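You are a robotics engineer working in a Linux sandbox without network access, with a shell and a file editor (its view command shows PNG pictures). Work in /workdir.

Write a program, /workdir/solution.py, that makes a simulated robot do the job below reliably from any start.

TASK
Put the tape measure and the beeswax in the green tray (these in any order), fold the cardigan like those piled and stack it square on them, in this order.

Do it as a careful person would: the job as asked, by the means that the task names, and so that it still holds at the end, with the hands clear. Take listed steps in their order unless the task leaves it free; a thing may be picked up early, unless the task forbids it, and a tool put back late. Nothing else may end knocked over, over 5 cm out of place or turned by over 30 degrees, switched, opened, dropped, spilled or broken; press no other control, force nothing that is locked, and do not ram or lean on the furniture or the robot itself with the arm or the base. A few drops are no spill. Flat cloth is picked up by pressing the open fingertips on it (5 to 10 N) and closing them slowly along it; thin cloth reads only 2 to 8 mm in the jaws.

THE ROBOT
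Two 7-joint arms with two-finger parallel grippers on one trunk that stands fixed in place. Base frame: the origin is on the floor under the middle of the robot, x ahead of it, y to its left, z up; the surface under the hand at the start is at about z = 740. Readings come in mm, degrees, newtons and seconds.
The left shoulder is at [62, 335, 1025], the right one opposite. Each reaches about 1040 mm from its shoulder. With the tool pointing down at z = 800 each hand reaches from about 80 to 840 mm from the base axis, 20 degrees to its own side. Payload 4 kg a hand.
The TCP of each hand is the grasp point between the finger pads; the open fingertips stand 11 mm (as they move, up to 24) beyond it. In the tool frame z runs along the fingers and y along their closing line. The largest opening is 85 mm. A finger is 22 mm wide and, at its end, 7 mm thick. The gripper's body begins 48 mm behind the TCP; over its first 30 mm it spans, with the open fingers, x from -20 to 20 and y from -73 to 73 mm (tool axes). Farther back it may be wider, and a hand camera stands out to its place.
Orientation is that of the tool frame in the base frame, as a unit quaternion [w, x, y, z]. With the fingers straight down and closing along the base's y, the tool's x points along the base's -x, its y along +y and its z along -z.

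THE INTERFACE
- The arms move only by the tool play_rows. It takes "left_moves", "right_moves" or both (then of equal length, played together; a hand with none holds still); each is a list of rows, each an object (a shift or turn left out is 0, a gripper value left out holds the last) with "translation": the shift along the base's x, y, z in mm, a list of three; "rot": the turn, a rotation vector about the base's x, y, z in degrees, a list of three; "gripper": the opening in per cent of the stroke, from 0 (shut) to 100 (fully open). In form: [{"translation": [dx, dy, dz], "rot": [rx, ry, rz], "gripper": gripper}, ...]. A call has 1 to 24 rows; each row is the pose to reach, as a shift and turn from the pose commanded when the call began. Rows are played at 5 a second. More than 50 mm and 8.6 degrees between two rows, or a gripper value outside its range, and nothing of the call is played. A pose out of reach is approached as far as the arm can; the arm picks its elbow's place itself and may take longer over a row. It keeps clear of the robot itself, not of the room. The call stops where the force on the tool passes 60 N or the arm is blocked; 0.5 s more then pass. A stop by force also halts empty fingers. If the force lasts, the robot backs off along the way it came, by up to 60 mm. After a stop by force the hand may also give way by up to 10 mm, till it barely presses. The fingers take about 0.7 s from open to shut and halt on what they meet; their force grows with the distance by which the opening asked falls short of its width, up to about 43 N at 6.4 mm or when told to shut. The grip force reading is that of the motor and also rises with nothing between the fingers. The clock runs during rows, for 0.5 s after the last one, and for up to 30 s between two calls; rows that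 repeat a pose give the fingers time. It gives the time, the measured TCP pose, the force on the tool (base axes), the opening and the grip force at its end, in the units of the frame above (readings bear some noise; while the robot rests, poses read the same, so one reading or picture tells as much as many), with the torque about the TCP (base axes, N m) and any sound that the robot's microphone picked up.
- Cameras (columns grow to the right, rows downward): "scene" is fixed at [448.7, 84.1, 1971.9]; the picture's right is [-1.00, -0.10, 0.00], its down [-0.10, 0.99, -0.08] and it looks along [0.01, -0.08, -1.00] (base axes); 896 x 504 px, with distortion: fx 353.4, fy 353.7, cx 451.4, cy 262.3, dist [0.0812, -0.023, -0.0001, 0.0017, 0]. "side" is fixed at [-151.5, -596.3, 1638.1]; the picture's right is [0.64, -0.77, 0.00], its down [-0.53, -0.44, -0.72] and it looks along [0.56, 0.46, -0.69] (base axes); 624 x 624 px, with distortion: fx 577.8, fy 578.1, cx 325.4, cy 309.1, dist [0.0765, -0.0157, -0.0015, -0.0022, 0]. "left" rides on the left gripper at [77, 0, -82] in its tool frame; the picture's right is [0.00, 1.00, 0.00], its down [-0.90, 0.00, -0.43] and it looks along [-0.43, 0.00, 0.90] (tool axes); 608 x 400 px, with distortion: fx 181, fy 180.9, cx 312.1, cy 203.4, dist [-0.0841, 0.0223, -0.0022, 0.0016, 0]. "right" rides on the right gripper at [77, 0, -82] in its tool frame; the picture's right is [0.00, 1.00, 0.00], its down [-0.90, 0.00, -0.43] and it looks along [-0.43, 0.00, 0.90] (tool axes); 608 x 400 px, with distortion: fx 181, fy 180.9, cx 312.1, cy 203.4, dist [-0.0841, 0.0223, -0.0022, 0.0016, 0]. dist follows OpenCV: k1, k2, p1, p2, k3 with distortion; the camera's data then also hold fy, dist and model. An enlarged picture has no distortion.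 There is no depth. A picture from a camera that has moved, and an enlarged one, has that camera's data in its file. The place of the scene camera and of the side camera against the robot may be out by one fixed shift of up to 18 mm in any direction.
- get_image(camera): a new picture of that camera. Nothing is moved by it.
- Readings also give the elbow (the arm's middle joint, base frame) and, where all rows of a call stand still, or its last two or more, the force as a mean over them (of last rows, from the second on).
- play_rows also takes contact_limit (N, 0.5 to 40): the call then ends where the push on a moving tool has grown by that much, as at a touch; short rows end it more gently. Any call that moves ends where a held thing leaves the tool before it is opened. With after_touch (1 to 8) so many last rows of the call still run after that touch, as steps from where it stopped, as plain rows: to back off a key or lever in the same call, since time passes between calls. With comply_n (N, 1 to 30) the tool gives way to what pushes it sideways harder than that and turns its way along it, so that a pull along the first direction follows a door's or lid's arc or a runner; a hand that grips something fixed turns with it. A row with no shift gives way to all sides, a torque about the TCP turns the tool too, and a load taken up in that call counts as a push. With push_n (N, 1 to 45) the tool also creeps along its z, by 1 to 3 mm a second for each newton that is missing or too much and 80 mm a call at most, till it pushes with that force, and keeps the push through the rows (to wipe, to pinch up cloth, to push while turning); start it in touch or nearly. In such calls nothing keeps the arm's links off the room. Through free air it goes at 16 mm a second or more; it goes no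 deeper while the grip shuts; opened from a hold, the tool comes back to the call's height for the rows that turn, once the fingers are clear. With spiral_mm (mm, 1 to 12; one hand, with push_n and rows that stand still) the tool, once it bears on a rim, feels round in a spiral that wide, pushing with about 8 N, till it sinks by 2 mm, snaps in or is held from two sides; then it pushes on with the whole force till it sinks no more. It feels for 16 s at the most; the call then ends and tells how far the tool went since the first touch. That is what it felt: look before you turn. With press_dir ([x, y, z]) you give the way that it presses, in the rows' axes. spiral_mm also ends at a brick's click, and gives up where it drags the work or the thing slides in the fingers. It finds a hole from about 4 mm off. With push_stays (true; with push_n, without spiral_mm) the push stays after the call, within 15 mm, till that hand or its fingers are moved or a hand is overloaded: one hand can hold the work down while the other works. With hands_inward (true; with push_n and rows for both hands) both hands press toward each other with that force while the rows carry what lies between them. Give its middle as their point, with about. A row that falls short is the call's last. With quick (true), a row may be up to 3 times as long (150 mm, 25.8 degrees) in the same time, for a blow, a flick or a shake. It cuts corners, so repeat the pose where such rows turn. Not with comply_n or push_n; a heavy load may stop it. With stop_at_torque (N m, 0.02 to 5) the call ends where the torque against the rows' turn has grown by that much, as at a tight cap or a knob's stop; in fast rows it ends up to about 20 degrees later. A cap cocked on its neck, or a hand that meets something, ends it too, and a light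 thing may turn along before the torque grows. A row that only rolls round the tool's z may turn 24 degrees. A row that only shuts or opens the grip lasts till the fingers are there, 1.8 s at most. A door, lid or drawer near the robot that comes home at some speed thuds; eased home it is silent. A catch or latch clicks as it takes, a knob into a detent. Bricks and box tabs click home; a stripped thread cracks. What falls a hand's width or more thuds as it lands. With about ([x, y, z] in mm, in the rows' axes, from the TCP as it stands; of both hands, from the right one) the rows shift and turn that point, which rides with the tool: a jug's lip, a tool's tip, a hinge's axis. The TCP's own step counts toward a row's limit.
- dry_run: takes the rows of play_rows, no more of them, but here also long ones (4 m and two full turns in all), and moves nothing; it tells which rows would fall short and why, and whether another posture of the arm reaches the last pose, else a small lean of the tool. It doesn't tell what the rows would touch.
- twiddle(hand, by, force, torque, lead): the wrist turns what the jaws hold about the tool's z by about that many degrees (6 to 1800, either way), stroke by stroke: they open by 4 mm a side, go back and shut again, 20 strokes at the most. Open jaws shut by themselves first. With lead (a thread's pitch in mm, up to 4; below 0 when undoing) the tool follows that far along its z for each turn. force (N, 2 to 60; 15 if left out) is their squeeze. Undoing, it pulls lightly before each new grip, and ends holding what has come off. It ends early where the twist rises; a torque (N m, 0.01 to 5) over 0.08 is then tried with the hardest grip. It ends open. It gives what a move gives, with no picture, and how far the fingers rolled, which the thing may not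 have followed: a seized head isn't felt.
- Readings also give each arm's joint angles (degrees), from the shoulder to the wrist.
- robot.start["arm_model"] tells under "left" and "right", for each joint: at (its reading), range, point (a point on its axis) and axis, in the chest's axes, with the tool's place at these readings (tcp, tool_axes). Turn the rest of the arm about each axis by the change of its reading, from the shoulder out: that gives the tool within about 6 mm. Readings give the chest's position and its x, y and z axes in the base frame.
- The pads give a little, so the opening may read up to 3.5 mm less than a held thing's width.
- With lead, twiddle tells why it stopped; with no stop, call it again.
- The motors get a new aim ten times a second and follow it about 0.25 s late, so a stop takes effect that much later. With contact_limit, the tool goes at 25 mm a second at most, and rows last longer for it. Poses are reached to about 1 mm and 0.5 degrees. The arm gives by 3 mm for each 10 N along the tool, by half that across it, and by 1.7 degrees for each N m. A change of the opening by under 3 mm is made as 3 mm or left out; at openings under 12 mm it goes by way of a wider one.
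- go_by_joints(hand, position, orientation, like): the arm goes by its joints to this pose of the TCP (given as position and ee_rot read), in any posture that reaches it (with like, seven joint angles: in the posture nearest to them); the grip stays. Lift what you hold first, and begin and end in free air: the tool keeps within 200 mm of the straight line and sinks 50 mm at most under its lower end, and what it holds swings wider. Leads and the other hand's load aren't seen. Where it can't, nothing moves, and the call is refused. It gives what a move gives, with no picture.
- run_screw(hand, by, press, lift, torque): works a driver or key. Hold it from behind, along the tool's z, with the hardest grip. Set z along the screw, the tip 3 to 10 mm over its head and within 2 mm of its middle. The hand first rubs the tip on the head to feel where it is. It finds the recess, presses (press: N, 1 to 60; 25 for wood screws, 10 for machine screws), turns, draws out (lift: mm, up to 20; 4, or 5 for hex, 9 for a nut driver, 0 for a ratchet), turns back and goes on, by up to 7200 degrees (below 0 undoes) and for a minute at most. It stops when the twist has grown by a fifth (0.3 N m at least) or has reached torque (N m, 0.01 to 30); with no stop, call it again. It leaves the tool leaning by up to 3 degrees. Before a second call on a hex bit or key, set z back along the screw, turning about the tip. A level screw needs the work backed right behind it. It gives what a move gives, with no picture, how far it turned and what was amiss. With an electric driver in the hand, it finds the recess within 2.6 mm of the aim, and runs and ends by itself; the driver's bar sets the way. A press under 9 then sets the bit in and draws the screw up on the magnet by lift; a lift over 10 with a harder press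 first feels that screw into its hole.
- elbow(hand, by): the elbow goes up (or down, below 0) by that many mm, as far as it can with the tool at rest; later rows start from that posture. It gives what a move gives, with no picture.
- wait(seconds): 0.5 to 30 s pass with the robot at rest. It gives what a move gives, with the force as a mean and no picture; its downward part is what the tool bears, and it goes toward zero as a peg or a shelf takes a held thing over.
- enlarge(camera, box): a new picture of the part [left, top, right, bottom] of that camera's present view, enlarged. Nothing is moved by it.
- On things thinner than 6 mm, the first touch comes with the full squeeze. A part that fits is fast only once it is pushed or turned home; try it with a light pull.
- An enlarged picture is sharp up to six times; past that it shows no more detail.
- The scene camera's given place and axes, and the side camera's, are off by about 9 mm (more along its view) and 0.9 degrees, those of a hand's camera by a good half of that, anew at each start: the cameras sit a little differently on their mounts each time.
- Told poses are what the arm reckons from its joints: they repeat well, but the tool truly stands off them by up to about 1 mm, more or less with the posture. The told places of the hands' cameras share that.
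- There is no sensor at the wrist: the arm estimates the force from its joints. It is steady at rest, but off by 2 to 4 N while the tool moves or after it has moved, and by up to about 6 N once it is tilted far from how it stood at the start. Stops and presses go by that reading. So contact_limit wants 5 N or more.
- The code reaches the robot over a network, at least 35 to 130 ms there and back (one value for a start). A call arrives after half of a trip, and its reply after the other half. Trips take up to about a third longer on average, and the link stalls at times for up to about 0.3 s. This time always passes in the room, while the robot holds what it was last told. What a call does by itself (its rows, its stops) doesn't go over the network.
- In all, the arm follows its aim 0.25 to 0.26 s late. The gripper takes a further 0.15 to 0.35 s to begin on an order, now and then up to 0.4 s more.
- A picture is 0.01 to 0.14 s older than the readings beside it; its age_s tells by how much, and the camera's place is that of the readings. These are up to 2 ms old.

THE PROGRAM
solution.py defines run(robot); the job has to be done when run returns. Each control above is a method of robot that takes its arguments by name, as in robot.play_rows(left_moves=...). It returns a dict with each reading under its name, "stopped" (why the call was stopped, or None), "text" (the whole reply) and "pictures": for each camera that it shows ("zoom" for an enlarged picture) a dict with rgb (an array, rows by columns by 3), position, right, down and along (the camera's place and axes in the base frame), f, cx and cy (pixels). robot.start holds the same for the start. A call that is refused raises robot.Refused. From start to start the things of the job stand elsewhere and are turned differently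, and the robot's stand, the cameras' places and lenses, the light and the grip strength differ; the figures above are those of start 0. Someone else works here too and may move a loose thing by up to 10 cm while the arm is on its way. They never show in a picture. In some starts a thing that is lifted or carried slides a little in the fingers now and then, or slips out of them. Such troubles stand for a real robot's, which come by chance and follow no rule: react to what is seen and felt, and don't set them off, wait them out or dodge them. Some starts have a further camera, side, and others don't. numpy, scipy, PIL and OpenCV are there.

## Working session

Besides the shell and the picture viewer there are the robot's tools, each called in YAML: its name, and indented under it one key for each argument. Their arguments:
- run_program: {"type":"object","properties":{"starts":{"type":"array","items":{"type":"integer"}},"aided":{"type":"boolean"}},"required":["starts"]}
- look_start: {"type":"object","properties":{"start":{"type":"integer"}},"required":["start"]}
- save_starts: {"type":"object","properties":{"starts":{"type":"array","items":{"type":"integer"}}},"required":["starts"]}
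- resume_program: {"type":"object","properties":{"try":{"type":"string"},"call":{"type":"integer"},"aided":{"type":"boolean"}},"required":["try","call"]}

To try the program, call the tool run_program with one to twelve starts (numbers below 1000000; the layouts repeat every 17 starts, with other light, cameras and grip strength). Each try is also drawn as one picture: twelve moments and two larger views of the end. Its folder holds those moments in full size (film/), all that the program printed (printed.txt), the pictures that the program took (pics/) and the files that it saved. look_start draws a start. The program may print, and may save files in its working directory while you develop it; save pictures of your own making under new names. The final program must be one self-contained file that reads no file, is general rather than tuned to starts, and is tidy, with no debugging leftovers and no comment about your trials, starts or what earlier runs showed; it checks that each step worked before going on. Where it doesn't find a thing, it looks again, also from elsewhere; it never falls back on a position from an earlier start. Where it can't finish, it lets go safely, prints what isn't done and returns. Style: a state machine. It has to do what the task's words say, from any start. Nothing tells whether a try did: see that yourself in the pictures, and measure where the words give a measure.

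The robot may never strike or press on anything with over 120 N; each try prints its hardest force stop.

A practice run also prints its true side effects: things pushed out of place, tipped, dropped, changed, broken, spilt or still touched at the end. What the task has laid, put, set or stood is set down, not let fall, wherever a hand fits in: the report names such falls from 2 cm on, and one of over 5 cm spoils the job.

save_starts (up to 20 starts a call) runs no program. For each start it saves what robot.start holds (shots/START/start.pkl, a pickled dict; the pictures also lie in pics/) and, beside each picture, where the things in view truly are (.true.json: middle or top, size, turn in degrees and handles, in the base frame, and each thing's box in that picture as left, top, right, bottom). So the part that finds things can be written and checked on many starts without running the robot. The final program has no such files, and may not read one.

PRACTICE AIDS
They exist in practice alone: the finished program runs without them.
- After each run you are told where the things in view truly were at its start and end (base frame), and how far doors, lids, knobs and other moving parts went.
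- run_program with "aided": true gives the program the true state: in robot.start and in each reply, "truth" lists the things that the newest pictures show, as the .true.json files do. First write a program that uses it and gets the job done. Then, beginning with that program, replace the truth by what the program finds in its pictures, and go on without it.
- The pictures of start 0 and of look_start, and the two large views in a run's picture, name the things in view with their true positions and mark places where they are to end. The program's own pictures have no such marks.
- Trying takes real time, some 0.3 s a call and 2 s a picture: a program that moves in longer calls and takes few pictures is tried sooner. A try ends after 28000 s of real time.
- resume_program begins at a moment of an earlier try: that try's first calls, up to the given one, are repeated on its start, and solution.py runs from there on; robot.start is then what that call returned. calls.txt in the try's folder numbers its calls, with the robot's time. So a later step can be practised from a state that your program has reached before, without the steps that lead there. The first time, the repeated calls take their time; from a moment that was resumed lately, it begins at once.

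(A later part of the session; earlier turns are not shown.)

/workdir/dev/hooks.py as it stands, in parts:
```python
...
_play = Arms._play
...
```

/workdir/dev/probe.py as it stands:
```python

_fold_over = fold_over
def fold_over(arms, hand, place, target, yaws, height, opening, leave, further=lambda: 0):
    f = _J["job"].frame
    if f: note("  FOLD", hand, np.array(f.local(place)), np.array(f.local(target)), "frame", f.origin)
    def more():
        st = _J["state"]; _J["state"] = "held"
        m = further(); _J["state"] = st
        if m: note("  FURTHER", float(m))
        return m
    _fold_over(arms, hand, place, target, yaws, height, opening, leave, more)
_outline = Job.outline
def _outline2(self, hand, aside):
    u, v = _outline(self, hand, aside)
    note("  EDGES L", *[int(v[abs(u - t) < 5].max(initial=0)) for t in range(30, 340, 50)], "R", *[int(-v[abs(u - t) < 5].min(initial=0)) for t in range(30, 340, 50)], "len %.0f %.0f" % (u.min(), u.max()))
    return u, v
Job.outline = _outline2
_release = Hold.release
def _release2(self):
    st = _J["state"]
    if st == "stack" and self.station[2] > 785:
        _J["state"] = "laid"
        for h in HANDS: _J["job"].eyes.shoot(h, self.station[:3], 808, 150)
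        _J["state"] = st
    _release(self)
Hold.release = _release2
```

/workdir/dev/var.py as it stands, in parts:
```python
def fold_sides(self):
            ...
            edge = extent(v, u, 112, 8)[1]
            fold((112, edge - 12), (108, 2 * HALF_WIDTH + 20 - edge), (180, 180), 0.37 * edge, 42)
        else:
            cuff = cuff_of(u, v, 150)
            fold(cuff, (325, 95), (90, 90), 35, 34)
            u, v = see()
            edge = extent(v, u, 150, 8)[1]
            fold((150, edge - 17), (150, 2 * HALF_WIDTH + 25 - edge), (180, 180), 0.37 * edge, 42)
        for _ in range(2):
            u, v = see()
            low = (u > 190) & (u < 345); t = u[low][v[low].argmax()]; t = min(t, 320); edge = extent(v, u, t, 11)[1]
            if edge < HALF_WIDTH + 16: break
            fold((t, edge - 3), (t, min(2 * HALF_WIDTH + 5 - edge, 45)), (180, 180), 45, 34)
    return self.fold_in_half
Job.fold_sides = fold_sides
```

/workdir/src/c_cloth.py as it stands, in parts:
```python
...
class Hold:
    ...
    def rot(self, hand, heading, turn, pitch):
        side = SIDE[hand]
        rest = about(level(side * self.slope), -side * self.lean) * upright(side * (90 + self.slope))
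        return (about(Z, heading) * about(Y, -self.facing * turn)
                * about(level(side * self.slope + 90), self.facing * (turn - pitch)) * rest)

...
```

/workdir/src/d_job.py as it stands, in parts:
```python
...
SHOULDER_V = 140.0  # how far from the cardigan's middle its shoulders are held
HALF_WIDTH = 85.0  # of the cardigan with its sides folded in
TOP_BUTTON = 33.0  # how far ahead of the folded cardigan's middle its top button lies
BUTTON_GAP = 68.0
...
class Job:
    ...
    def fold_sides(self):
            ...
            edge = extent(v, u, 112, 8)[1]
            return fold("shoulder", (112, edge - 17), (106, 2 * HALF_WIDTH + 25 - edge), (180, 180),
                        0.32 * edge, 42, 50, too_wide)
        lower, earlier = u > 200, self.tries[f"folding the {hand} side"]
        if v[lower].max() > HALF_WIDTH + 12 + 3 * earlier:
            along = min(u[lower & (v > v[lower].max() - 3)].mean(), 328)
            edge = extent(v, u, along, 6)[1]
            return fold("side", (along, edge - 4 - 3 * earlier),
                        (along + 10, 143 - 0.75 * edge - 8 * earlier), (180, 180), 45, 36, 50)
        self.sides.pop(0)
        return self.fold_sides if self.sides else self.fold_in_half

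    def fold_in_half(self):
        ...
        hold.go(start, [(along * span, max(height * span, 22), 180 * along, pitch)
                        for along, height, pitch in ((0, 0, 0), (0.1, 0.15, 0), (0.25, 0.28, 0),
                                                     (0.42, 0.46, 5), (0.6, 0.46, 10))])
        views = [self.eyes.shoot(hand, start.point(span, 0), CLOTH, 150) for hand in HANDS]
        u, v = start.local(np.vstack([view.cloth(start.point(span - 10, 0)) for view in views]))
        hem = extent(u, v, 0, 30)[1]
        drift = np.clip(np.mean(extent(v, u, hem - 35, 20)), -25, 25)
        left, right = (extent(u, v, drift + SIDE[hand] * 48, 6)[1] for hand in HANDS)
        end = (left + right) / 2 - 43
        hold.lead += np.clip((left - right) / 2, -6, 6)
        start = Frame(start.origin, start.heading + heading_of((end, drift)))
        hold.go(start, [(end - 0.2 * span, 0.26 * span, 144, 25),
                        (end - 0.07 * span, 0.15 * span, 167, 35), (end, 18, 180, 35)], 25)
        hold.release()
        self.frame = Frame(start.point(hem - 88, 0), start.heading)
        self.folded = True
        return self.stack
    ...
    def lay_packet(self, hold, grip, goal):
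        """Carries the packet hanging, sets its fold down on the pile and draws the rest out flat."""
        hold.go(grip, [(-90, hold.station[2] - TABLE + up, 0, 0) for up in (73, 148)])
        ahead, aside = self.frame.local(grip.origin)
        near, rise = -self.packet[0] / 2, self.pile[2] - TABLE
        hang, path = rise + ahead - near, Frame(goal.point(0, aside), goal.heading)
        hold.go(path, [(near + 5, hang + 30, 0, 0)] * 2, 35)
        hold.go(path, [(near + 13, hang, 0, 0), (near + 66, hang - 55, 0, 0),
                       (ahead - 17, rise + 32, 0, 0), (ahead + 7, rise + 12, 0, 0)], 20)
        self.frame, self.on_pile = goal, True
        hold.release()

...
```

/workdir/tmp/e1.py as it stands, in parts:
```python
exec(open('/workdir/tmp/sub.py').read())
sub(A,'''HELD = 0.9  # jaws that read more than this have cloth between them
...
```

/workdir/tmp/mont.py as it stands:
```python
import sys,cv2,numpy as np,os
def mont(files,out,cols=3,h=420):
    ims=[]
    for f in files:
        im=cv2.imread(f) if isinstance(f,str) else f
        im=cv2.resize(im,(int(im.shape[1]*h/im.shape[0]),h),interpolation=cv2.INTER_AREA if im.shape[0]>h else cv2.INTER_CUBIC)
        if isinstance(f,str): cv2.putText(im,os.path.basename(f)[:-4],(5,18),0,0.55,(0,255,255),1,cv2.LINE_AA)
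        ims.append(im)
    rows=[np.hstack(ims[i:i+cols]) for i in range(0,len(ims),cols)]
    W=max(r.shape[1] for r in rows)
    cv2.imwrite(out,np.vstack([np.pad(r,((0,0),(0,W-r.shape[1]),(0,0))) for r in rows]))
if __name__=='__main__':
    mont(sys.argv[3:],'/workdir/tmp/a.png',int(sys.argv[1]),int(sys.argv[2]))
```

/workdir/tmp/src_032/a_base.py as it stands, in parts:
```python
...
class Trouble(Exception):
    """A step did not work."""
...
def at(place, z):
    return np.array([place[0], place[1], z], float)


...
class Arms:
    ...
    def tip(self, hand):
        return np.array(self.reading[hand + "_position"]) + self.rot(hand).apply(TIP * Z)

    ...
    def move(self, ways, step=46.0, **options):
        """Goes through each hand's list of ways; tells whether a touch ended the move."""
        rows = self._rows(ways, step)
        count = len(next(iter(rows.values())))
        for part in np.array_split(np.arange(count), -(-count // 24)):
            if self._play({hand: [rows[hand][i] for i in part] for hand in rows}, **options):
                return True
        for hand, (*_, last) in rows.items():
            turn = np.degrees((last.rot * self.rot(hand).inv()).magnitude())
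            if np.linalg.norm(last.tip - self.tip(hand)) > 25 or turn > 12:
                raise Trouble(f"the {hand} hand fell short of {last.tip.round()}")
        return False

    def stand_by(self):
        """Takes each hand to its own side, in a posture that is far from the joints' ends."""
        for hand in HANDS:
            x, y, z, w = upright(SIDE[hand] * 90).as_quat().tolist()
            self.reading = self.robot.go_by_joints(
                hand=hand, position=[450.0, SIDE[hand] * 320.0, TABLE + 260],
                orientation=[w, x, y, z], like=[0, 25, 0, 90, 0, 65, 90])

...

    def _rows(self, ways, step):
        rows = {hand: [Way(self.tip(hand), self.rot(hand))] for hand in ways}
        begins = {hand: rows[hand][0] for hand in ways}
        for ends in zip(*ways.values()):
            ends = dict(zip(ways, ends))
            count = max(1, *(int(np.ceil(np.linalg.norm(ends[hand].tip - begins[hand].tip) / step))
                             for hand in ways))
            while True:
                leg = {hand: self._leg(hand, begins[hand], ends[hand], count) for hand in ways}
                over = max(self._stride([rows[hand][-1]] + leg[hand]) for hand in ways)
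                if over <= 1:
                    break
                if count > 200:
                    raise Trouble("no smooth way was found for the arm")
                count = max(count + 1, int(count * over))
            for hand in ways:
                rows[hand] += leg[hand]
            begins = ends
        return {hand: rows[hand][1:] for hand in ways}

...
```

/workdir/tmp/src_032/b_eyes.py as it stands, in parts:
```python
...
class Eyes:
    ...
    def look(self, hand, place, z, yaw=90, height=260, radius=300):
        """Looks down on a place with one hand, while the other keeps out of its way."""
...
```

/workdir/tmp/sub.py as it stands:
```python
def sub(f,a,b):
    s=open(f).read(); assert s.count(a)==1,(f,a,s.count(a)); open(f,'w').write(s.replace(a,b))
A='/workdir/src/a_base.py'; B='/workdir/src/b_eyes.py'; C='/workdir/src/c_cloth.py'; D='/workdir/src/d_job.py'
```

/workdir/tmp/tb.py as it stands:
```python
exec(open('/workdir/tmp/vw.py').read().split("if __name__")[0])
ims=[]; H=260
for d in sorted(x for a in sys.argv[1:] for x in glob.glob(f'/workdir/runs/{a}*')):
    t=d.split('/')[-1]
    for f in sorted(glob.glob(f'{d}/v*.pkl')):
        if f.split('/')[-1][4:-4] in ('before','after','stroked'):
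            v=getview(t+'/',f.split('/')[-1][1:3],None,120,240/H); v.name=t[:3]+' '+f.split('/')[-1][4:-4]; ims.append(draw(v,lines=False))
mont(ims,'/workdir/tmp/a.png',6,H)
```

View /workdir/tmp/a.png

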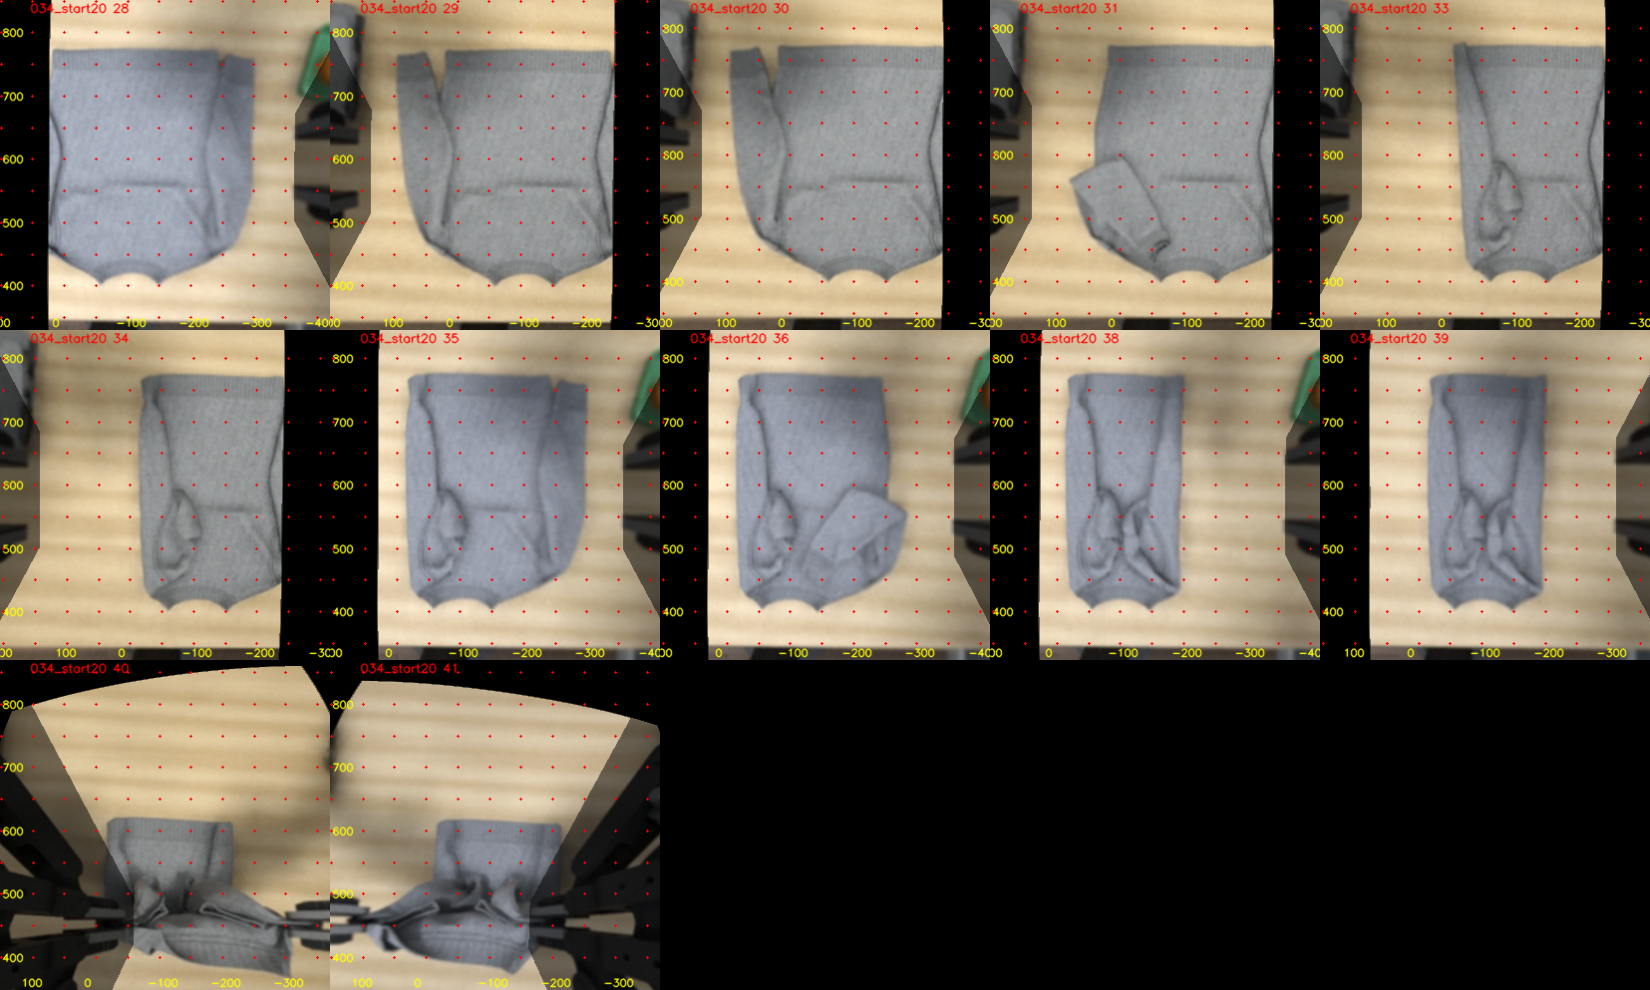

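```bash
cd /workdir; ls runs/022_start9 runs/021_start10 | tr '\n' ' '; grep -hE "PRINT|TRUTH.*grey" runs/02[12]*/log.txt | cut -c1-260; python3 tmp/vw.py 022_start9:fold_sides 022_start9:fold_in_half 022_start9:stack 022_start9:check_stack h=260 c=7 lines=0 r=230
```

```text
runs/021_start10: calls.txt end_left.pkl end_side.png film film.png log.txt pics printed.txt solution.py states.txt v01_fold_sides.pkl v02_held.pkl v03_fold_sides.pkl v04_held.pkl v05_fold_sides.pkl v06_held.pkl v07_fold_sides.pkl v08_fold_sides.pkl v09_held.pkl v10_fold_sides.pkl v11_held.pkl v12_fold_sides.pkl v13_held.pkl v14_fold_sides.pkl v15_fold_in_half.pkl v16_fold_in_half.pkl v17_stack.pkl v18_stack.pkl v19_stack.pkl v20_stack.pkl v21_hang.pkl v22_check_stack.pkl v23_check_stack.pkl  runs/022_start9: calls.txt end_left.pkl end_side.png film film.png log.txt pics printed.txt solution.py states.txt v01_fold_sides.pkl v02_held.pkl v03_fold_sides.pkl v04_held.pkl v05_fold_sides.pkl v06_held.pkl v07_fold_sides.pkl v08_fold_sides.pkl v09_held.pkl v10_fold_sides.pkl v11_held.pkl v12_fold_sides.pkl v13_held.pkl v14_fold_sides.pkl v15_held.pkl v16_fold_in_half.pkl v17_fold_in_half.pkl v18_stack.pkl v19_stack.pkl v20_stack.pkl v21_stack.pkl v22_hang.pkl v23_check_stack.pkl v24_check_stack.pkl TRUTH {'name': 'grey cardigan', 'centre': [613.0, 203.0, 812.0], 'corners': [[563.0, 288.0, 830.0], [575.0, 98.0, 806.0], [698.0, 108.0, 804.0], [688.0, 275.0, 803.0]], 'top_z': 854.0, 'own_corners': [[638.0, 171.0, 801.0], [626.0, 233.0, 814.0], [661.0, 169.0
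TRUTH {'name': 'grey cardigan', 'centre': [627.0, 402.0, 810.0], 'corners': [[561.0, 490.0, 811.0], [569.0, 318.0, 809.0], [711.0, 331.0, 801.0], [705.0, 481.0, 796.0]], 'top_z': 844.0, 'own_corners': [[694.0, 468.0, 807.0], [687.0, 368.0, 800.0], [678.0, 392.
```

View /workdir/tmp/a.png

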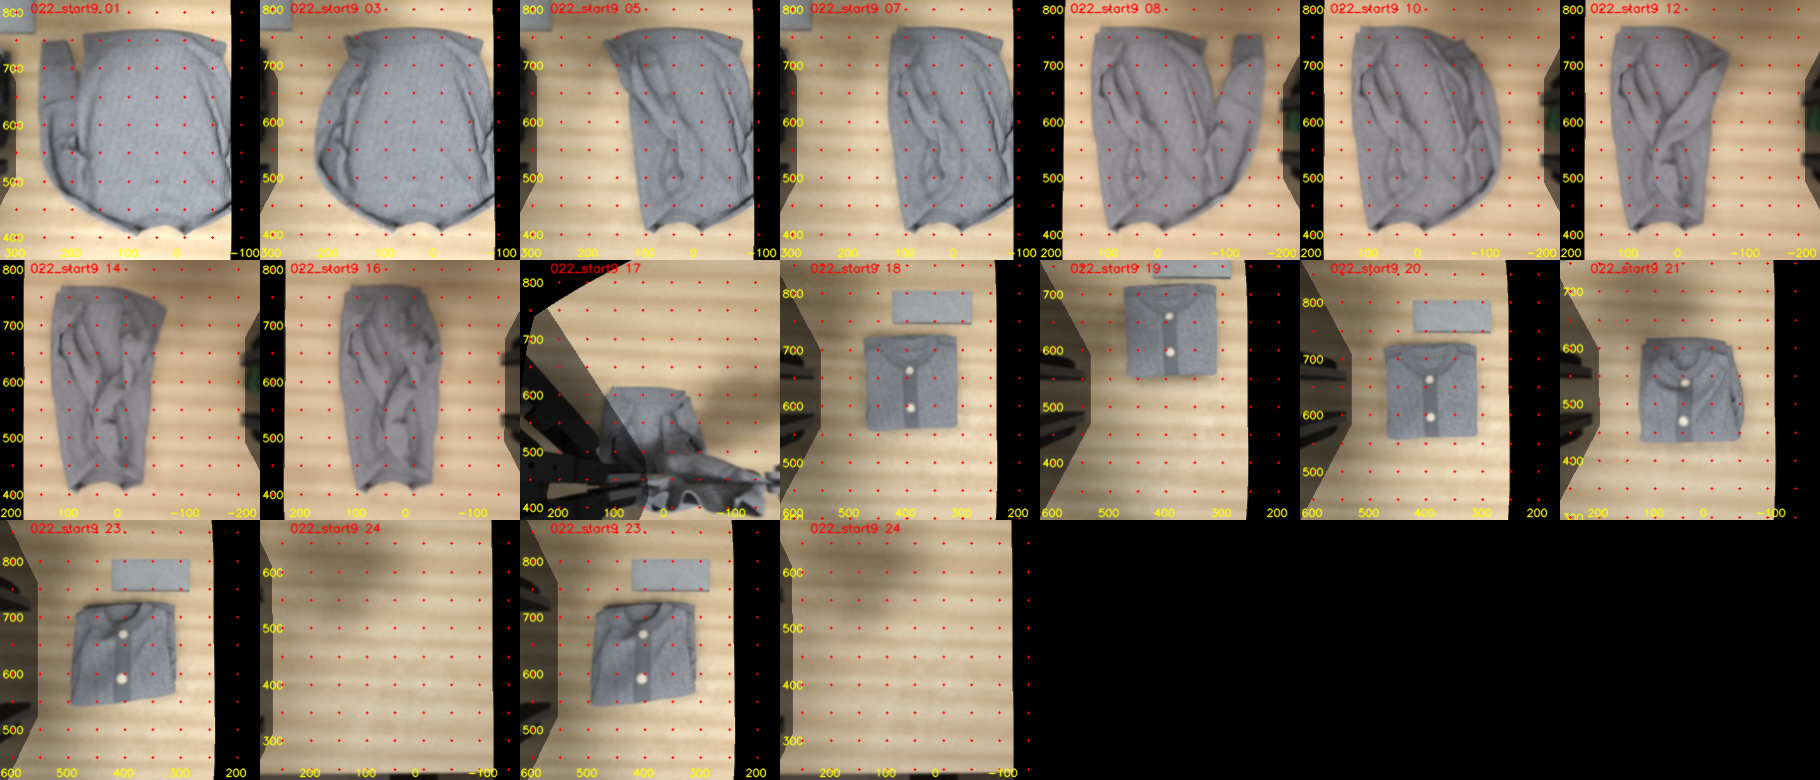

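```bash
cd /workdir; python3 build.py from=032_start8:stack,032_start18:stack extra=tab "var=dict(H=36,DU=2)" >/dev/null
```

```text
(no output)
```

resume_program:
  try: "032_start8"
  call: 137
  aided: true

```text
start 8: the program ran to its end; ended at 239 s after 14 calls; force stops 0; side effects: none; picture: runs/039_start8/film.png
truly, at the start (base frame, mm): tape measure middle [439.0, -356.0, 751.0], turned 49.0 degrees; green tray top [715.0, -420.0, 745.0], turned 7.0 degrees; beeswax middle [425.0, -278.0, 750.0], turned 72.0 degrees; grey cardigan middle [574.0, -40.0, 742.0], its own corners (two of the hem, then the upper outer ends) [[440.0, 302.0, 746.0], [507.0, -401.0, 746.0], [730.0, -191.0, 741.0], [699.0, 136.0, 741.0]], the middle of its top edge [756.0, -23.0, 742.0], 100% lying open; green tray middle [715.0, -420.0, 752.0], turned 7.0 degrees
truly, at the end (base frame, mm): tape measure middle [709.0, -384.0, 756.0], turned 55.0 degrees; green tray top [715.0, -420.0, 745.0], turned 7.0 degrees; beeswax middle [720.0, -456.0, 755.0], turned 79.0 degrees; grey cardigan middle [626.0, -62.0, 759.0], its own corners (two of the hem, then the upper outer ends) [[653.0, -49.0, 754.0], [658.0, -73.0, 763.0], [688.0, -81.0, 749.0], [663.0, -54.0, 746.0]], the middle of its top edge [698.0, -63.0, 760.0], 20% lying open; orange shorts middle [673.0, -584.0, 776.0], its own corners (two of the hem, then the upper outer ends) [[617.0, -556.0, 741.0], [661.0, -651.0, 741.0], [714.0, -619.0, 744.0], [714.0, -569.0, 741.0]], the middle of its top edge [754.0, -574.0, 747.0], 21% lying open; folded cardigan middle [740.0, 284.0, 778.0], turned -89.0 degrees; green tray middle [715.0, -420.0, 752.0], turned 7.0 degrees; folded cardigan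 middle [746.0, 292.0, 753.0], turned -91.0 degrees; small neck band middle [900.0, 248.0, 742.0], its own corners [[865.0, 168.0, 741.0], [931.0, 168.0, 741.0], [934.0, 169.0, 742.0], [868.0, 168.0, 743.0]], 56% lying open
Not done: the cardigan is not folded.
Not done: the cardigan is not stacked square on the pile.
```

resume_program:
  try: "032_start18"
  call: 130
  aided: true

```text
start 18: the program ran to its end; ended at 219 s after 14 calls; force stops 0; side effects: none; picture: runs/040_start18/film.png
truly, at the start (base frame, mm): tape measure middle [382.0, -326.0, 751.0], turned 42.0 degrees; green tray top [655.0, -370.0, 745.0], turned 2.0 degrees; beeswax middle [390.0, -212.0, 750.0], turned 82.0 degrees; grey cardigan middle [524.0, 10.0, 742.0], its own corners (two of the hem, then the upper outer ends) [[392.0, 352.0, 746.0], [455.0, -351.0, 746.0], [680.0, -141.0, 741.0], [650.0, 186.0, 741.0]], the middle of its top edge [706.0, 26.0, 742.0], 100% lying open; folded cardigan middle [690.0, 334.0, 778.0], turned -89.0 degrees
truly, at the end (base frame, mm): tape measure middle [652.0, -333.0, 756.0], turned 44.0 degrees; green tray top [655.0, -370.0, 745.0], turned 2.0 degrees; beeswax middle [657.0, -406.0, 755.0], turned 84.0 degrees; grey cardigan middle [635.0, -43.0, 757.0], its own corners (two of the hem, then the upper outer ends) [[687.0, -27.0, 761.0], [664.0, -51.0, 762.0], [691.0, -56.0, 755.0], [690.0, -25.0, 750.0]], the middle of its top edge [698.0, -41.0, 745.0], 22% lying open; orange shorts middle [621.0, -527.0, 773.0], its own corners (two of the hem, then the upper outer ends) [[564.0, -497.0, 741.0], [611.0, -601.0, 741.0], [664.0, -569.0, 744.0], [664.0, -519.0, 741.0]], the middle of its top edge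 [706.0, -523.0, 750.0], 22% lying open; green tray middle [655.0, -370.0, 752.0], turned 2.0 degrees; folded cardigan middle [690.0, 334.0, 778.0], turned -89.0 degrees; folded cardigan middle [696.0, 342.0, 753.0], turned -91.0 degrees; small neck band middle [850.0, 298.0, 742.0], its own corners [[815.0, 218.0, 741.0], [881.0, 218.0, 741.0], [884.0, 219.0, 742.0], [818.0, 218.0, 743.0]], 56% lying open
Not done: the cardigan is not folded.
Not done: the cardigan is not stacked square on the pile.
```

```bash
cd /workdir; python3 build.py from=032_start8:stack,032_start18:stack extra=tab "var=dict(TP=-3)" >/dev/null
```

```text
(no output)
```

resume_program:
  try: "032_start8"
  call: 137
  aided: true

```text
start 8: the program ran to its end; ended at 238 s after 14 calls; force stops 0; side effects: none; picture: runs/041_start8/film.png
truly, at the start (base frame, mm): tape measure middle [439.0, -356.0, 751.0], turned 49.0 degrees; green tray top [715.0, -420.0, 745.0], turned 7.0 degrees; beeswax middle [425.0, -278.0, 750.0], turned 72.0 degrees; grey cardigan middle [574.0, -40.0, 742.0], its own corners (two of the hem, then the upper outer ends) [[440.0, 302.0, 746.0], [507.0, -401.0, 746.0], [730.0, -191.0, 741.0], [699.0, 136.0, 741.0]], the middle of its top edge [756.0, -23.0, 742.0], 100% lying open; green tray middle [715.0, -420.0, 752.0], turned 7.0 degrees
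truly, at the end (base frame, mm): tape measure middle [709.0, -384.0, 756.0], turned 55.0 degrees; green tray top [715.0, -420.0, 745.0], turned 7.0 degrees; beeswax middle [720.0, -456.0, 755.0], turned 79.0 degrees; grey cardigan middle [628.0, -58.0, 758.0], its own corners (two of the hem, then the upper outer ends) [[656.0, -50.0, 754.0], [659.0, -71.0, 762.0], [684.0, -76.0, 745.0], [663.0, -56.0, 745.0]], the middle of its top edge [711.0, -62.0, 747.0], 21% lying open; orange shorts middle [673.0, -584.0, 776.0], its own corners (two of the hem, then the upper outer ends) [[617.0, -556.0, 741.0], [661.0, -651.0, 741.0], [714.0, -619.0, 744.0], [714.0, -569.0, 741.0]], the middle of its top edge [754.0, -574.0, 747.0], 21% lying open; folded cardigan middle [740.0, 284.0, 778.0], turned -89.0 degrees; green tray middle [715.0, -420.0, 752.0], turned 7.0 degrees; folded cardigan middle [746.0, 292.0, 753.0], turned -91.0 degrees; small neck band middle [900.0, 248.0, 742.0], its own corners [[865.0, 168.0, 741.0], [931.0, 168.0, 741.0], [934.0, 169.0, 742.0], [868.0, 168.0, 743.0]], 56% lying open
Not done: the cardigan is not folded.
Not done: the cardigan is not stacked square on the pile.
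```

resume_program:
  try: "032_start18"
  call: 130
  aided: true

```text
start 18: the program ran to its end; ended at 221 s after 14 calls; force stops 0; side effects: none; picture: runs/042_start18/film.png
truly, at the start (base frame, mm): tape measure middle [382.0, -326.0, 751.0], turned 42.0 degrees; green tray top [655.0, -370.0, 745.0], turned 2.0 degrees; beeswax middle [390.0, -212.0, 750.0], turned 82.0 degrees; grey cardigan middle [524.0, 10.0, 742.0], its own corners (two of the hem, then the upper outer ends) [[392.0, 352.0, 746.0], [455.0, -351.0, 746.0], [680.0, -141.0, 741.0], [650.0, 186.0, 741.0]], the middle of its top edge [706.0, 26.0, 742.0], 100% lying open; folded cardigan middle [690.0, 334.0, 778.0], turned -89.0 degrees
truly, at the end (base frame, mm): tape measure middle [652.0, -333.0, 756.0], turned 44.0 degrees; green tray top [655.0, -370.0, 745.0], turned 2.0 degrees; beeswax middle [657.0, -406.0, 755.0], turned 84.0 degrees; grey cardigan middle [634.0, -41.0, 757.0], its own corners (two of the hem, then the upper outer ends) [[686.0, -24.0, 758.0], [672.0, -50.0, 762.0], [696.0, -56.0, 751.0], [687.0, -20.0, 746.0]], the middle of its top edge [712.0, -43.0, 753.0], 21% lying open; orange shorts middle [621.0, -527.0, 773.0], its own corners (two of the hem, then the upper outer ends) [[564.0, -497.0, 741.0], [611.0, -601.0, 741.0], [664.0, -569.0, 744.0], [664.0, -519.0, 741.0]], the middle of its top edge [706.0, -523.0, 750.0], 22% lying open; green tray middle [655.0, -370.0, 752.0], turned 2.0 degrees; folded cardigan middle [690.0, 334.0, 778.0], turned -89.0 degrees; folded cardigan middle [696.0, 342.0, 753.0], turned -91.0 degrees; small neck band middle [850.0, 298.0, 742.0], its own corners [[815.0, 218.0, 741.0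], [881.0, 218.0, 741.0], [884.0, 219.0, 742.0], [818.0, 218.0, 743.0]], 56% lying open
Not done: the cardigan is not folded.
Not done: the cardigan is not stacked square on the pile.
```

```bash
cd /workdir; grep -hE "SIZE after|Error|PRINT [a-z]" runs/039*/log.txt runs/04[012]*/log.txt | cut -c1-330; grep -h push_n runs/03[789]*/log.txt runs/04[012]*/log.txt | cut -c1-200;  python3 tmp/tb.py 039 040 041 042
```

```text
SIZE after 186 x 168 fill 0.93 centre [ 2.7 -0.7] near [-88, -89, -91, -92, -91] far [81, 81, 82, 83, 92] neck [51.6 -3.7] top 50.0 mean 19.0
SIZE after 184 x 172 fill 0.95 centre [ 6.6 -2.1] near [-88, -88, -89, -91, -89] far [91, 89, 89, 89, 92] neck [49.7  2.2] top 42.0 mean 17.0
SIZE after 172 x 176 fill 0.93 centre [0.2 0.3] near [-81, -84, -84, -86, -86] far [72, 81, 86, 86, 81] neck [67.1 -2.6] top 48.0 mean 18.0
SIZE after 179 x 172 fill 0.92 centre [ 4.  -0.4] near [-85, -86, -88, -89, -88] far [88, 84, 79, 75, 76] neck [66.1 -2.1] top 41.0 mean 17.0
    play t=223.3 n=10 ('push_n', 7.602265609062436)  | l [576.   1. 748.] miss 6 F[-1.  2.  8.] w7.7 gf19 | r [ 572. -112.  752.] miss 3 F[2. 1. 8.] w7.7 gf17
    play t=205.1 n=10 ('push_n', 7.5)  | l [577.  20. 753.] miss 4 F[ 3. -3.  7.] w8.0 gf38 | r [571. -94. 752.] miss 5 F[-1.  1. 11.] w8.0 gf19
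    play t=224.6 n=10 ('push_n', 8.64863421840112)  | l [576.  -0. 748.] miss 8 F[-1.  2.  8.] w8.0 gf16 | r [ 568. -113.  751.] miss 5 F[-4.  0. 13.] w9.5 gf19
    play t=205.5 n=10 ('push_n', 7.5)  | l [573.  19. 753.] miss 5 F[-2. -0. 15.] w8.8 gf38 | r [572. -94. 752.] miss 4 F[-0.  0. 11.] w6.9 gf33
    play t=223.9 n=10 ('push_n', 9.188782205760889)  | l [579.  -0. 748.] miss 7 F[0. 2. 8.] w8.0 gf17 | r [ 572. -115.  753.] miss 3 F[2. 1. 9.] w4.8 gf20
    play t=205.2 n=10 ('push_n', 7.5)  | l [578.  22. 754.] miss 4 F[ 3. -2.  8.] w8.4 gf31 | r [572. -95. 753.] miss 3 F[-2. -1. 12.] w6.4 gf30
```

View /workdir/tmp/a.png

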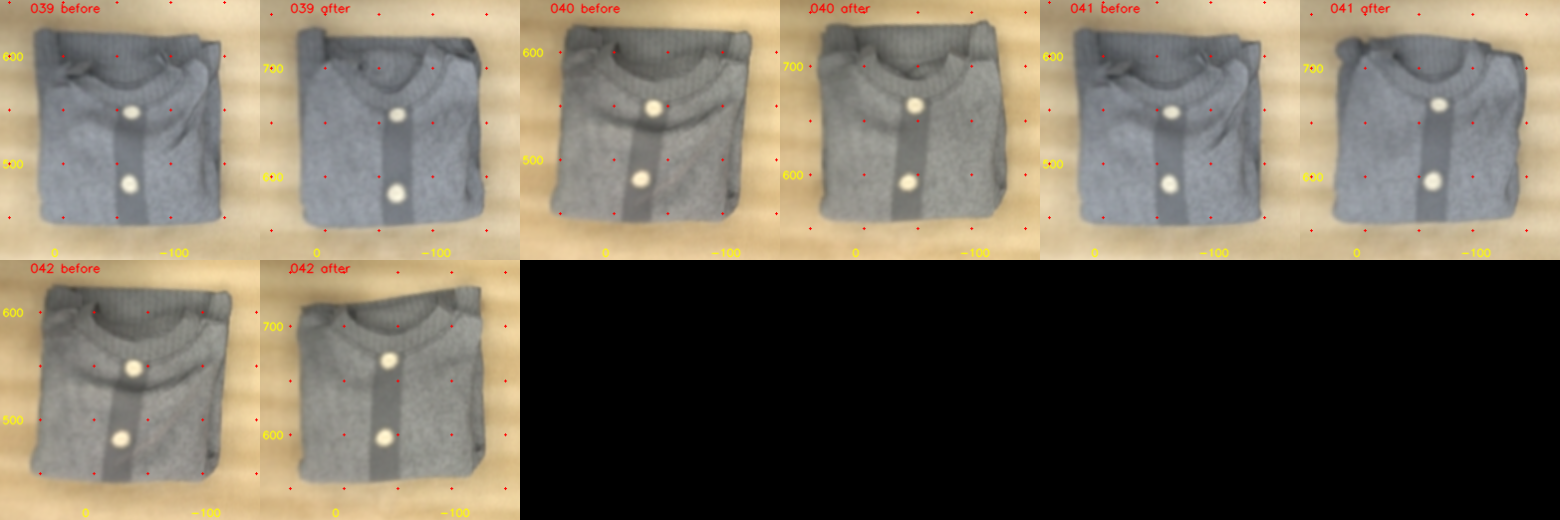

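```bash
cd /workdir; awk '/STATE stack/{f=1} f' runs/034_start2/log.txt | grep -vE "view|TRUTH" | cut -c1-420 | head -32; awk '/STATE stack/{f=1} f' runs/034_start19/log.txt | grep -vE "view|TRUTH" | cut -c1-250 | sed -n 9,16p
```

```text
STATE stack call 141 t 215.8 real 1862
    play t=218.9 n=9  | l [775. 446. 980.] miss 1 F[-1. -1.  2.] w20.5 gf0 | r [ 450. -149.  961.] miss 1 F[ 0. -1.  3.] w21.1 gf0
    play t=220.3 n=3  | l [678. 445. 950.] miss 1 F[-1. -1.  1.] w20.5 gf0
    play t=222.4 n=3  | l [793. 447. 950.] miss 1 F[-0. -2.  2.] w20.5 gf0
    play t=225.9 n=10  | l [527. 104. 940.] miss 1 F[-0. -0.  1.] w20.5 gf0 | r [ 450. -354.  960.] miss 1 F[1. 1. 2.] w21.1 gf0
  PRE [[443.0, 130.0, 754.0], [450.0, -38.0, 751.0], [611.0, -34.0, 743.0], [607.0, 130.0, 749.0]] [584.0, 42.0, 746.0] 791.0
    play t=229.6 n=11  | l [588. 111. 754.] miss 2 F[-2. -1.  1.] w60.5 gf0 | r [592. -14. 752.] miss 0 F[ 2. -1.  3.] w61.2 gf0
    play t=232.2 n=10 ('push_n', 11.012532872221623)  | l [565. 103. 752.] miss 7 F[ 2. -1. 13.] w7.9 gf38 | r [567.  -7. 751.] miss 5 F[ 0. -1. 14.] w7.7 gf35
    play t=233.7 n=4  | l [519. 108. 805.] miss 9 F[-0. -0.  0.] w7.7 gf37 | r [523. -12. 806.] miss 7 F[0. 1. 1.] w7.3 gf33
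    play t=235.9 n=7  | l [475. 105. 960.] miss 0 F[-2.  0.  1.] w7.7 gf37 | r [478. -12. 959.] miss 1 F[-0. -0.  2.] w7.3 gf33
    play t=239.1 n=13  | l [703. 446. 945.] miss 0 F[-2. -1.  0.] w7.7 gf38 | r [705. 330. 944.] miss 1 F[ 0. -3.  2.] w6.8 gf32
    play t=242.3 n=13  | l [840. 446. 804.] miss 9 F[1. 0. 9.] w7.7 gf37 | r [839. 330. 811.] miss 16 F[-6. -3. 16.] w6.8 gf31
      TEXT ['left_joint angles: [-19.7, 70.7, -8.7, 31.4, -15.4, 65.2, 105.4]', 'left_elbow: [432.0, 468.8, 1165.1]', 'right_joint angles: [35.1, 91.0, -23.9, 28.2, 2.0, -15.6, 56.2]', 'right_elbow: [408.0, -92.9, 1020.1]', "left joints allow a turn about the tool's z of: [70.0, -290.0]", "right joints allow a turn about the tool's z of: [360.0, -320.0]"]
    play t=244.2 n=6  | l [862. 447. 801.] miss 5 F[-3. -1.  6.] w63.1 gf2 | r [869. 327. 823.] miss 13 F[-8. -6. 22.] w60.7 gf0
      TEXT ['left_joint angles: [-17.6, 81.7, -7.4, 6.3, -14.9, 79.4, 101.4]', 'left_elbow: [454.9, 461.0, 1085.9]', 'right_joint angles: [35.5, 96.7, -31.6, 12.4, 18.1, -5.8, 47.5]', 'right_elbow: [403.9, -92.1, 979.1]', "left joints allow a turn about the tool's z of: [70.0, -280.0]", "right joints allow a turn about the tool's z of: [360.0, -320.0]"]
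    play t=245.8 n=3  | l [832. 483. 886.] miss 5 F[-1. -0.  1.] w61.6 gf0 | r [833. 292. 883.] miss 31 F[-1. -2.  2.] w61.2 gf0
      TEXT ['left_joint angles: [-22.3, 63.7, -6.8, 32.8, -17.8, 68.1, 106.5]', 'left_elbow: [407.1, 478.0, 1212.0]', 'right_joint angles: [30.7, 77.7, -22.0, 47.6, -1.0, -21.0, 57.1]', 'right_elbow: [416.1, -125.9, 1116.7]', "left joints allow a turn about the tool's z of: [70.0, -290.0]", "right joints allow a turn about the tool's z of: [360.0, -310.0]"]
PRINT stack: the right hand fell short of [839. 292. 913.]
    play t=246.9 n=1  | l [833. 483. 885.] miss 0 F[-1. -0.  1.] w83.6 gf0 | r [833. 293. 886.] miss 4 F[-3. -3.  5.] w83.2 gf0
    play t=248.7 n=1  | l [833. 483. 920.] miss 0 F[ 0. -0.  0.] w83.6 gf0 | r [833. 293. 918.] miss 2 F[-2. -3.  6.] w83.2 gf0
STATE stack call 166 t 258.2 real 2325
STATE check_stack call 166 t 258.2 real 2325
    play t=261.4 n=8  | l [789. 444. 981.] miss 2 F[ 0. -1.  0.] w83.6 gf0
STATE put_away call 168 t 261.4 real 2329
    play t=263.6 n=7  | r [ 760. -356.  981.] miss 1 F[-2. -3.  2.] w83.2 gf0
    play t=264.5 n=1  | r [ 760. -355.  980.] miss 0 F[ 0. -1.  4.] w83.2 gf0
  tray [ 760.  -298.3    0. ] 2.4
STATE put_away call 172 t 264.5 real 2335
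    play t=265.5 n=1  | r [ 761. -354.  979.] miss 1 F[ 1. -2.  4.] w83.2 gf0
    play t=266.4 n=1  | r [ 760. -356.  980.] miss 1 F[-1. -2.  0.] w83.2 gf0
  tray [ 759.8 -298.5    0. ] 2.6
    play t=268.2 n=2  | l [868. 446. 938.] miss 2 F[ 0. -1.  1.] w83.6 gf0
    play t=232.6 n=4  | l [521. 106. 806.] miss 7 F[-0. -1.  1.] w6.8 gf20 | r [517. -17. 804.] miss 8 F[ 6.  2. -2.] w8.0 gf21
    play t=234.8 n=7  | l [473. 100. 960.] miss 1 F[-0. -0.  1.] w6.8 gf20 | r [472. -19. 960.] miss 0 F[ 3.  2. -4.] w8.0 gf21
    play t=238.4 n=13  | l [705. 440. 946.] miss 0 F[-1. -1. -0.] w6.8 gf20 | r [697. 322. 946.] miss 1 F[ 4.  2. -2.] w7.6 gf21
    play t=241.5 n=13  | l [836. 442. 806.] miss 7 F[-5. -1.  9.] w6.8 gf20 | r [829. 326. 814.] miss 16 F[-5.  0. 11.] w7.6 gf20
      TEXT ['left_joint angles: [-18.5, 70.6, -5.3, 30.6, -18.1, 67.0, 104.5]', 'left_elbow: [434.9, 461.0, 1165.0]', 'right_joint angles: [33.6, 87.5, -24.8, 33.8, -0.1, -14.0, 59.8]', 'right_elbow: [413.0, -101.9, 1046.0]', "left joints allow a tur
    play t=243.6 n=6  | l [861. 444. 803.] miss 3 F[-1. -0.  4.] w62.8 gf1 | r [858. 322. 821.] miss 9 F[-4. -4. 15.] w62.8 gf0
    play t=245.9 n=3  | l [831. 478. 888.] miss 4 F[-0. -1.  1.] w60.8 gf0 | r [825. 286. 887.] miss 25 F[ 2. -0.  1.] w61.6 gf0
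      TEXT ['left_joint angles: [-20.9, 64.1, -3.5, 30.6, -19.9, 70.8, 105.2]', 'left_elbow: [410.8, 470.1, 1208.9]', 'right_joint angles: [28.9, 74.9, -23.9, 49.8, -2.2, -15.6, 60.0]', 'right_elbow: [418.1, -139.0, 1137.0]', "left joints allow a tur
```

```bash
cd /workdir; cp -r src tmp/src_034; diff tmp/src_032/d_job.py src/d_job.py | grep '^[<>]' | cut -c1-150; python3 - <<'EOF'
exec(open('/workdir/tmp/sub.py').read())
sub(D,"HALF_WIDTH = 85.0","HALF_WIDTH = 82.0")
sub(D,"143 - 0.75 * edge","140 - 0.75 * edge")
sub(D,"(left + right) / 2 - 43","(left + right) / 2 - 33")
sub(D,"(ahead - 17, rise + 32, 0, 0), (ahead + 7, rise + 12, 0, 0)], 20)","(ahead - 17, rise + 48, 0, 0), (ahead + 1, rise + 35, 0, 0)], 20)")
sub(D,'''        """Carries the packet hanging, sets its fold down on the pile and draws the rest out flat."""
''','''        """Carries the packet hanging, sets its fold down on the pile and draws the rest out flat.

        The pinched edge is let go a little over the pile, where it has room to uncurl.
        """
''')
sub(D,"TOP_BUTTON = 33.0","TOP_BUTTON = 26.0")
sub(A,'''        for hand, (*_, last) in rows.items():
            turn = np.degrees((last.rot * self.rot(hand).inv()).magnitude())
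            if np.linalg.norm(last.tip - self.tip(hand)) > 25 or turn > 12:
                raise Trouble(f"the {hand} hand fell short of {last.tip.round()}")
        return False
''','''        goals = {hand: rows[hand][-1] for hand in rows}
        if self._short_of(goals):
            self.reading = self.robot.wait(seconds=1.0)
        for hand in self._short_of(goals):
            raise Trouble(f"the {hand} hand fell short of {goals[hand].tip.round()}")
        return False
''')
sub(A,'''    def _rows(self, ways, step):''','''    def _short_of(self, goals):
        return [hand for hand, goal in goals.items()
                if np.linalg.norm(goal.tip - self.tip(hand)) > 25
                or (goal.rot * self.rot(hand).inv()).magnitude() > np.radians(12)]

    def _rows(self, ways, step):''')
EOF
grep -n "t=24[4-9]\|t=25" runs/034_start2/calls.txt | head; sed -n 150,165p runs/034_start2/calls.txt | cut -c1-200
```

```text
< HALF_WIDTH = 78.0  # of the cardigan with its sides folded in
> HALF_WIDTH = 85.0  # of the cardigan with its sides folded in
<         self.folded = self.stacked = False
>         self.folded = self.on_pile = self.stacked = False
<         if v[lower].max() > HALF_WIDTH + 14 + 3 * earlier:
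>         if v[lower].max() > HALF_WIDTH + 12 + 3 * earlier:
<                         (along + 10, 125 - 0.75 * edge - 5 * earlier), (180, 180), 45, 36, 50)
>                         (along + 10, 143 - 0.75 * edge - 8 * earlier), (180, 180), 45, 36, 50)
<         end = (left + right) / 2 - 39
>         end = (left + right) / 2 - 43
>         if self.on_pile:
>             return self.check_stack
<         self.packet = length, {hand: (extent(u, v, middle + SIDE[hand] * 62, 8)[1],
<                                       middle + SIDE[hand] * 60) for hand in HANDS}
>         self.packet = length, {hand: (extent(u, v, middle + SIDE[hand] * 65, 8)[1],
>                                       middle + SIDE[hand] * 64) for hand in HANDS}
<         grip = hold.take(self.frame, self.packet[1], 58 + more, 50 + more, -10 - more, floor)
>         grip = hold.take(self.frame, self.packet[1], 61 + more, 53 + more, -10 - more, floor)
<                        (ahead - 17, rise + 32, 0, 0), (ahead + 6, rise + 12, 0, 0)], 20)
>                        (ahead - 17, rise + 32, 0, 0), (ahead + 7, rise + 12, 0, 0)], 20)
>         self.frame, self.on_pile = goal, True
<         self.frame = goal
<         if np.abs(miss).max() > 32:
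>         if np.abs(miss).max() > 34:
<         if max(left, -right, -u.min()) > 110 or np.abs(aside).max() > 25:
>         if max(left, -right, -u.min()) > 117 or np.abs(aside).max() > 25:
150 226.1 s get_image
151 229.6 s play_rows
152 232.2 s play_rows
153 233.7 s play_rows
154 233.8 s get_image
155 233.9 s get_image
156 235.9 s play_rows
157 239.1 s play_rows
158 242.3 s play_rows
159 242.3 s get_image
160 242.4 s get_image
161 244.2 s play_rows
162 245.8 s play_rows
163 246.9 s play_rows
164 248.7 s play_rows
165 252.4 s go_by_joints
```

```bash
cd /workdir; python3 - <<'EOF'
exec(open('/workdir/tmp/sub.py').read())
s=open(A).read()
i=s.index('        rows = self._rows(ways, step)\n'); j=s.index('    def stand_by')
s=s[:i]+'''        for _ in range(2):
            rows = self._rows(ways, step)
            count = len(next(iter(rows.values())))
            for part in np.array_split(np.arange(count), -(-count // 24)):
                if self._play({hand: [rows[hand][i] for i in part] for hand in rows}, **options):
                    return True
            ways = {hand: rows[hand][-1:] for hand in rows}
            short = [hand for hand in ways if not self._reached(hand, ways[hand][0])]
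            if not short:
                return False
        raise Trouble(f"the {short[0]} hand fell short of {ways[short[0]][0].tip.round()}")

'''+s[j:]
i=s.index('    def _short_of'); j=s.index('    def _rows')
s=s[:i]+'''    def _reached(self, hand, way):
        turn = np.degrees((way.rot * self.rot(hand).inv()).magnitude())
        return np.linalg.norm(way.tip - self.tip(hand)) <= 25 and turn <= 12

'''+s[j:]
open(A,'w').write(s)
EOF
cat >> dev/probe.py <<'EOF'
_finish0 = _finish
def _finish(job, robot):
    if job.on_pile:
        _J["state"] = "top"; job.eyes.look("left", job.goal.origin, 803, height=300, radius=150)
        r = _zoom2(robot, "left", at(job.goal.origin, 803), 125)
        _pickle.dump(dict(pic=r, opening=0, mount=job.eyes.mounts["left"], z=803, place=job.goal.origin, radius=125, edge=0), open("v99_sharp.pkl", "wb"))
    _finish0(job, robot)
def _zoom2(robot, cam, P, half):
    c = robot.get_image(camera=cam)["pictures"][cam]
    d = np.array(P, float) - c["position"]; z = d @ c["along"]
    u, v = c["cx"] + c["f"] * (d @ c["right"]) / z, c["cy"] + c["f"] * (d @ c["down"]) / z
    k = 1.1 * c["f"] * half / z; H, W = c["rgb"].shape[:2]
    return robot.enlarge(camera=cam, box=[int(max(0, u - k)), int(max(0, v - k)), int(min(W, u + k)), int(min(H, v + k))])["pictures"]["zoom"]
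EOF
python3 build.py extra=probe
```

```text
(no output)
```

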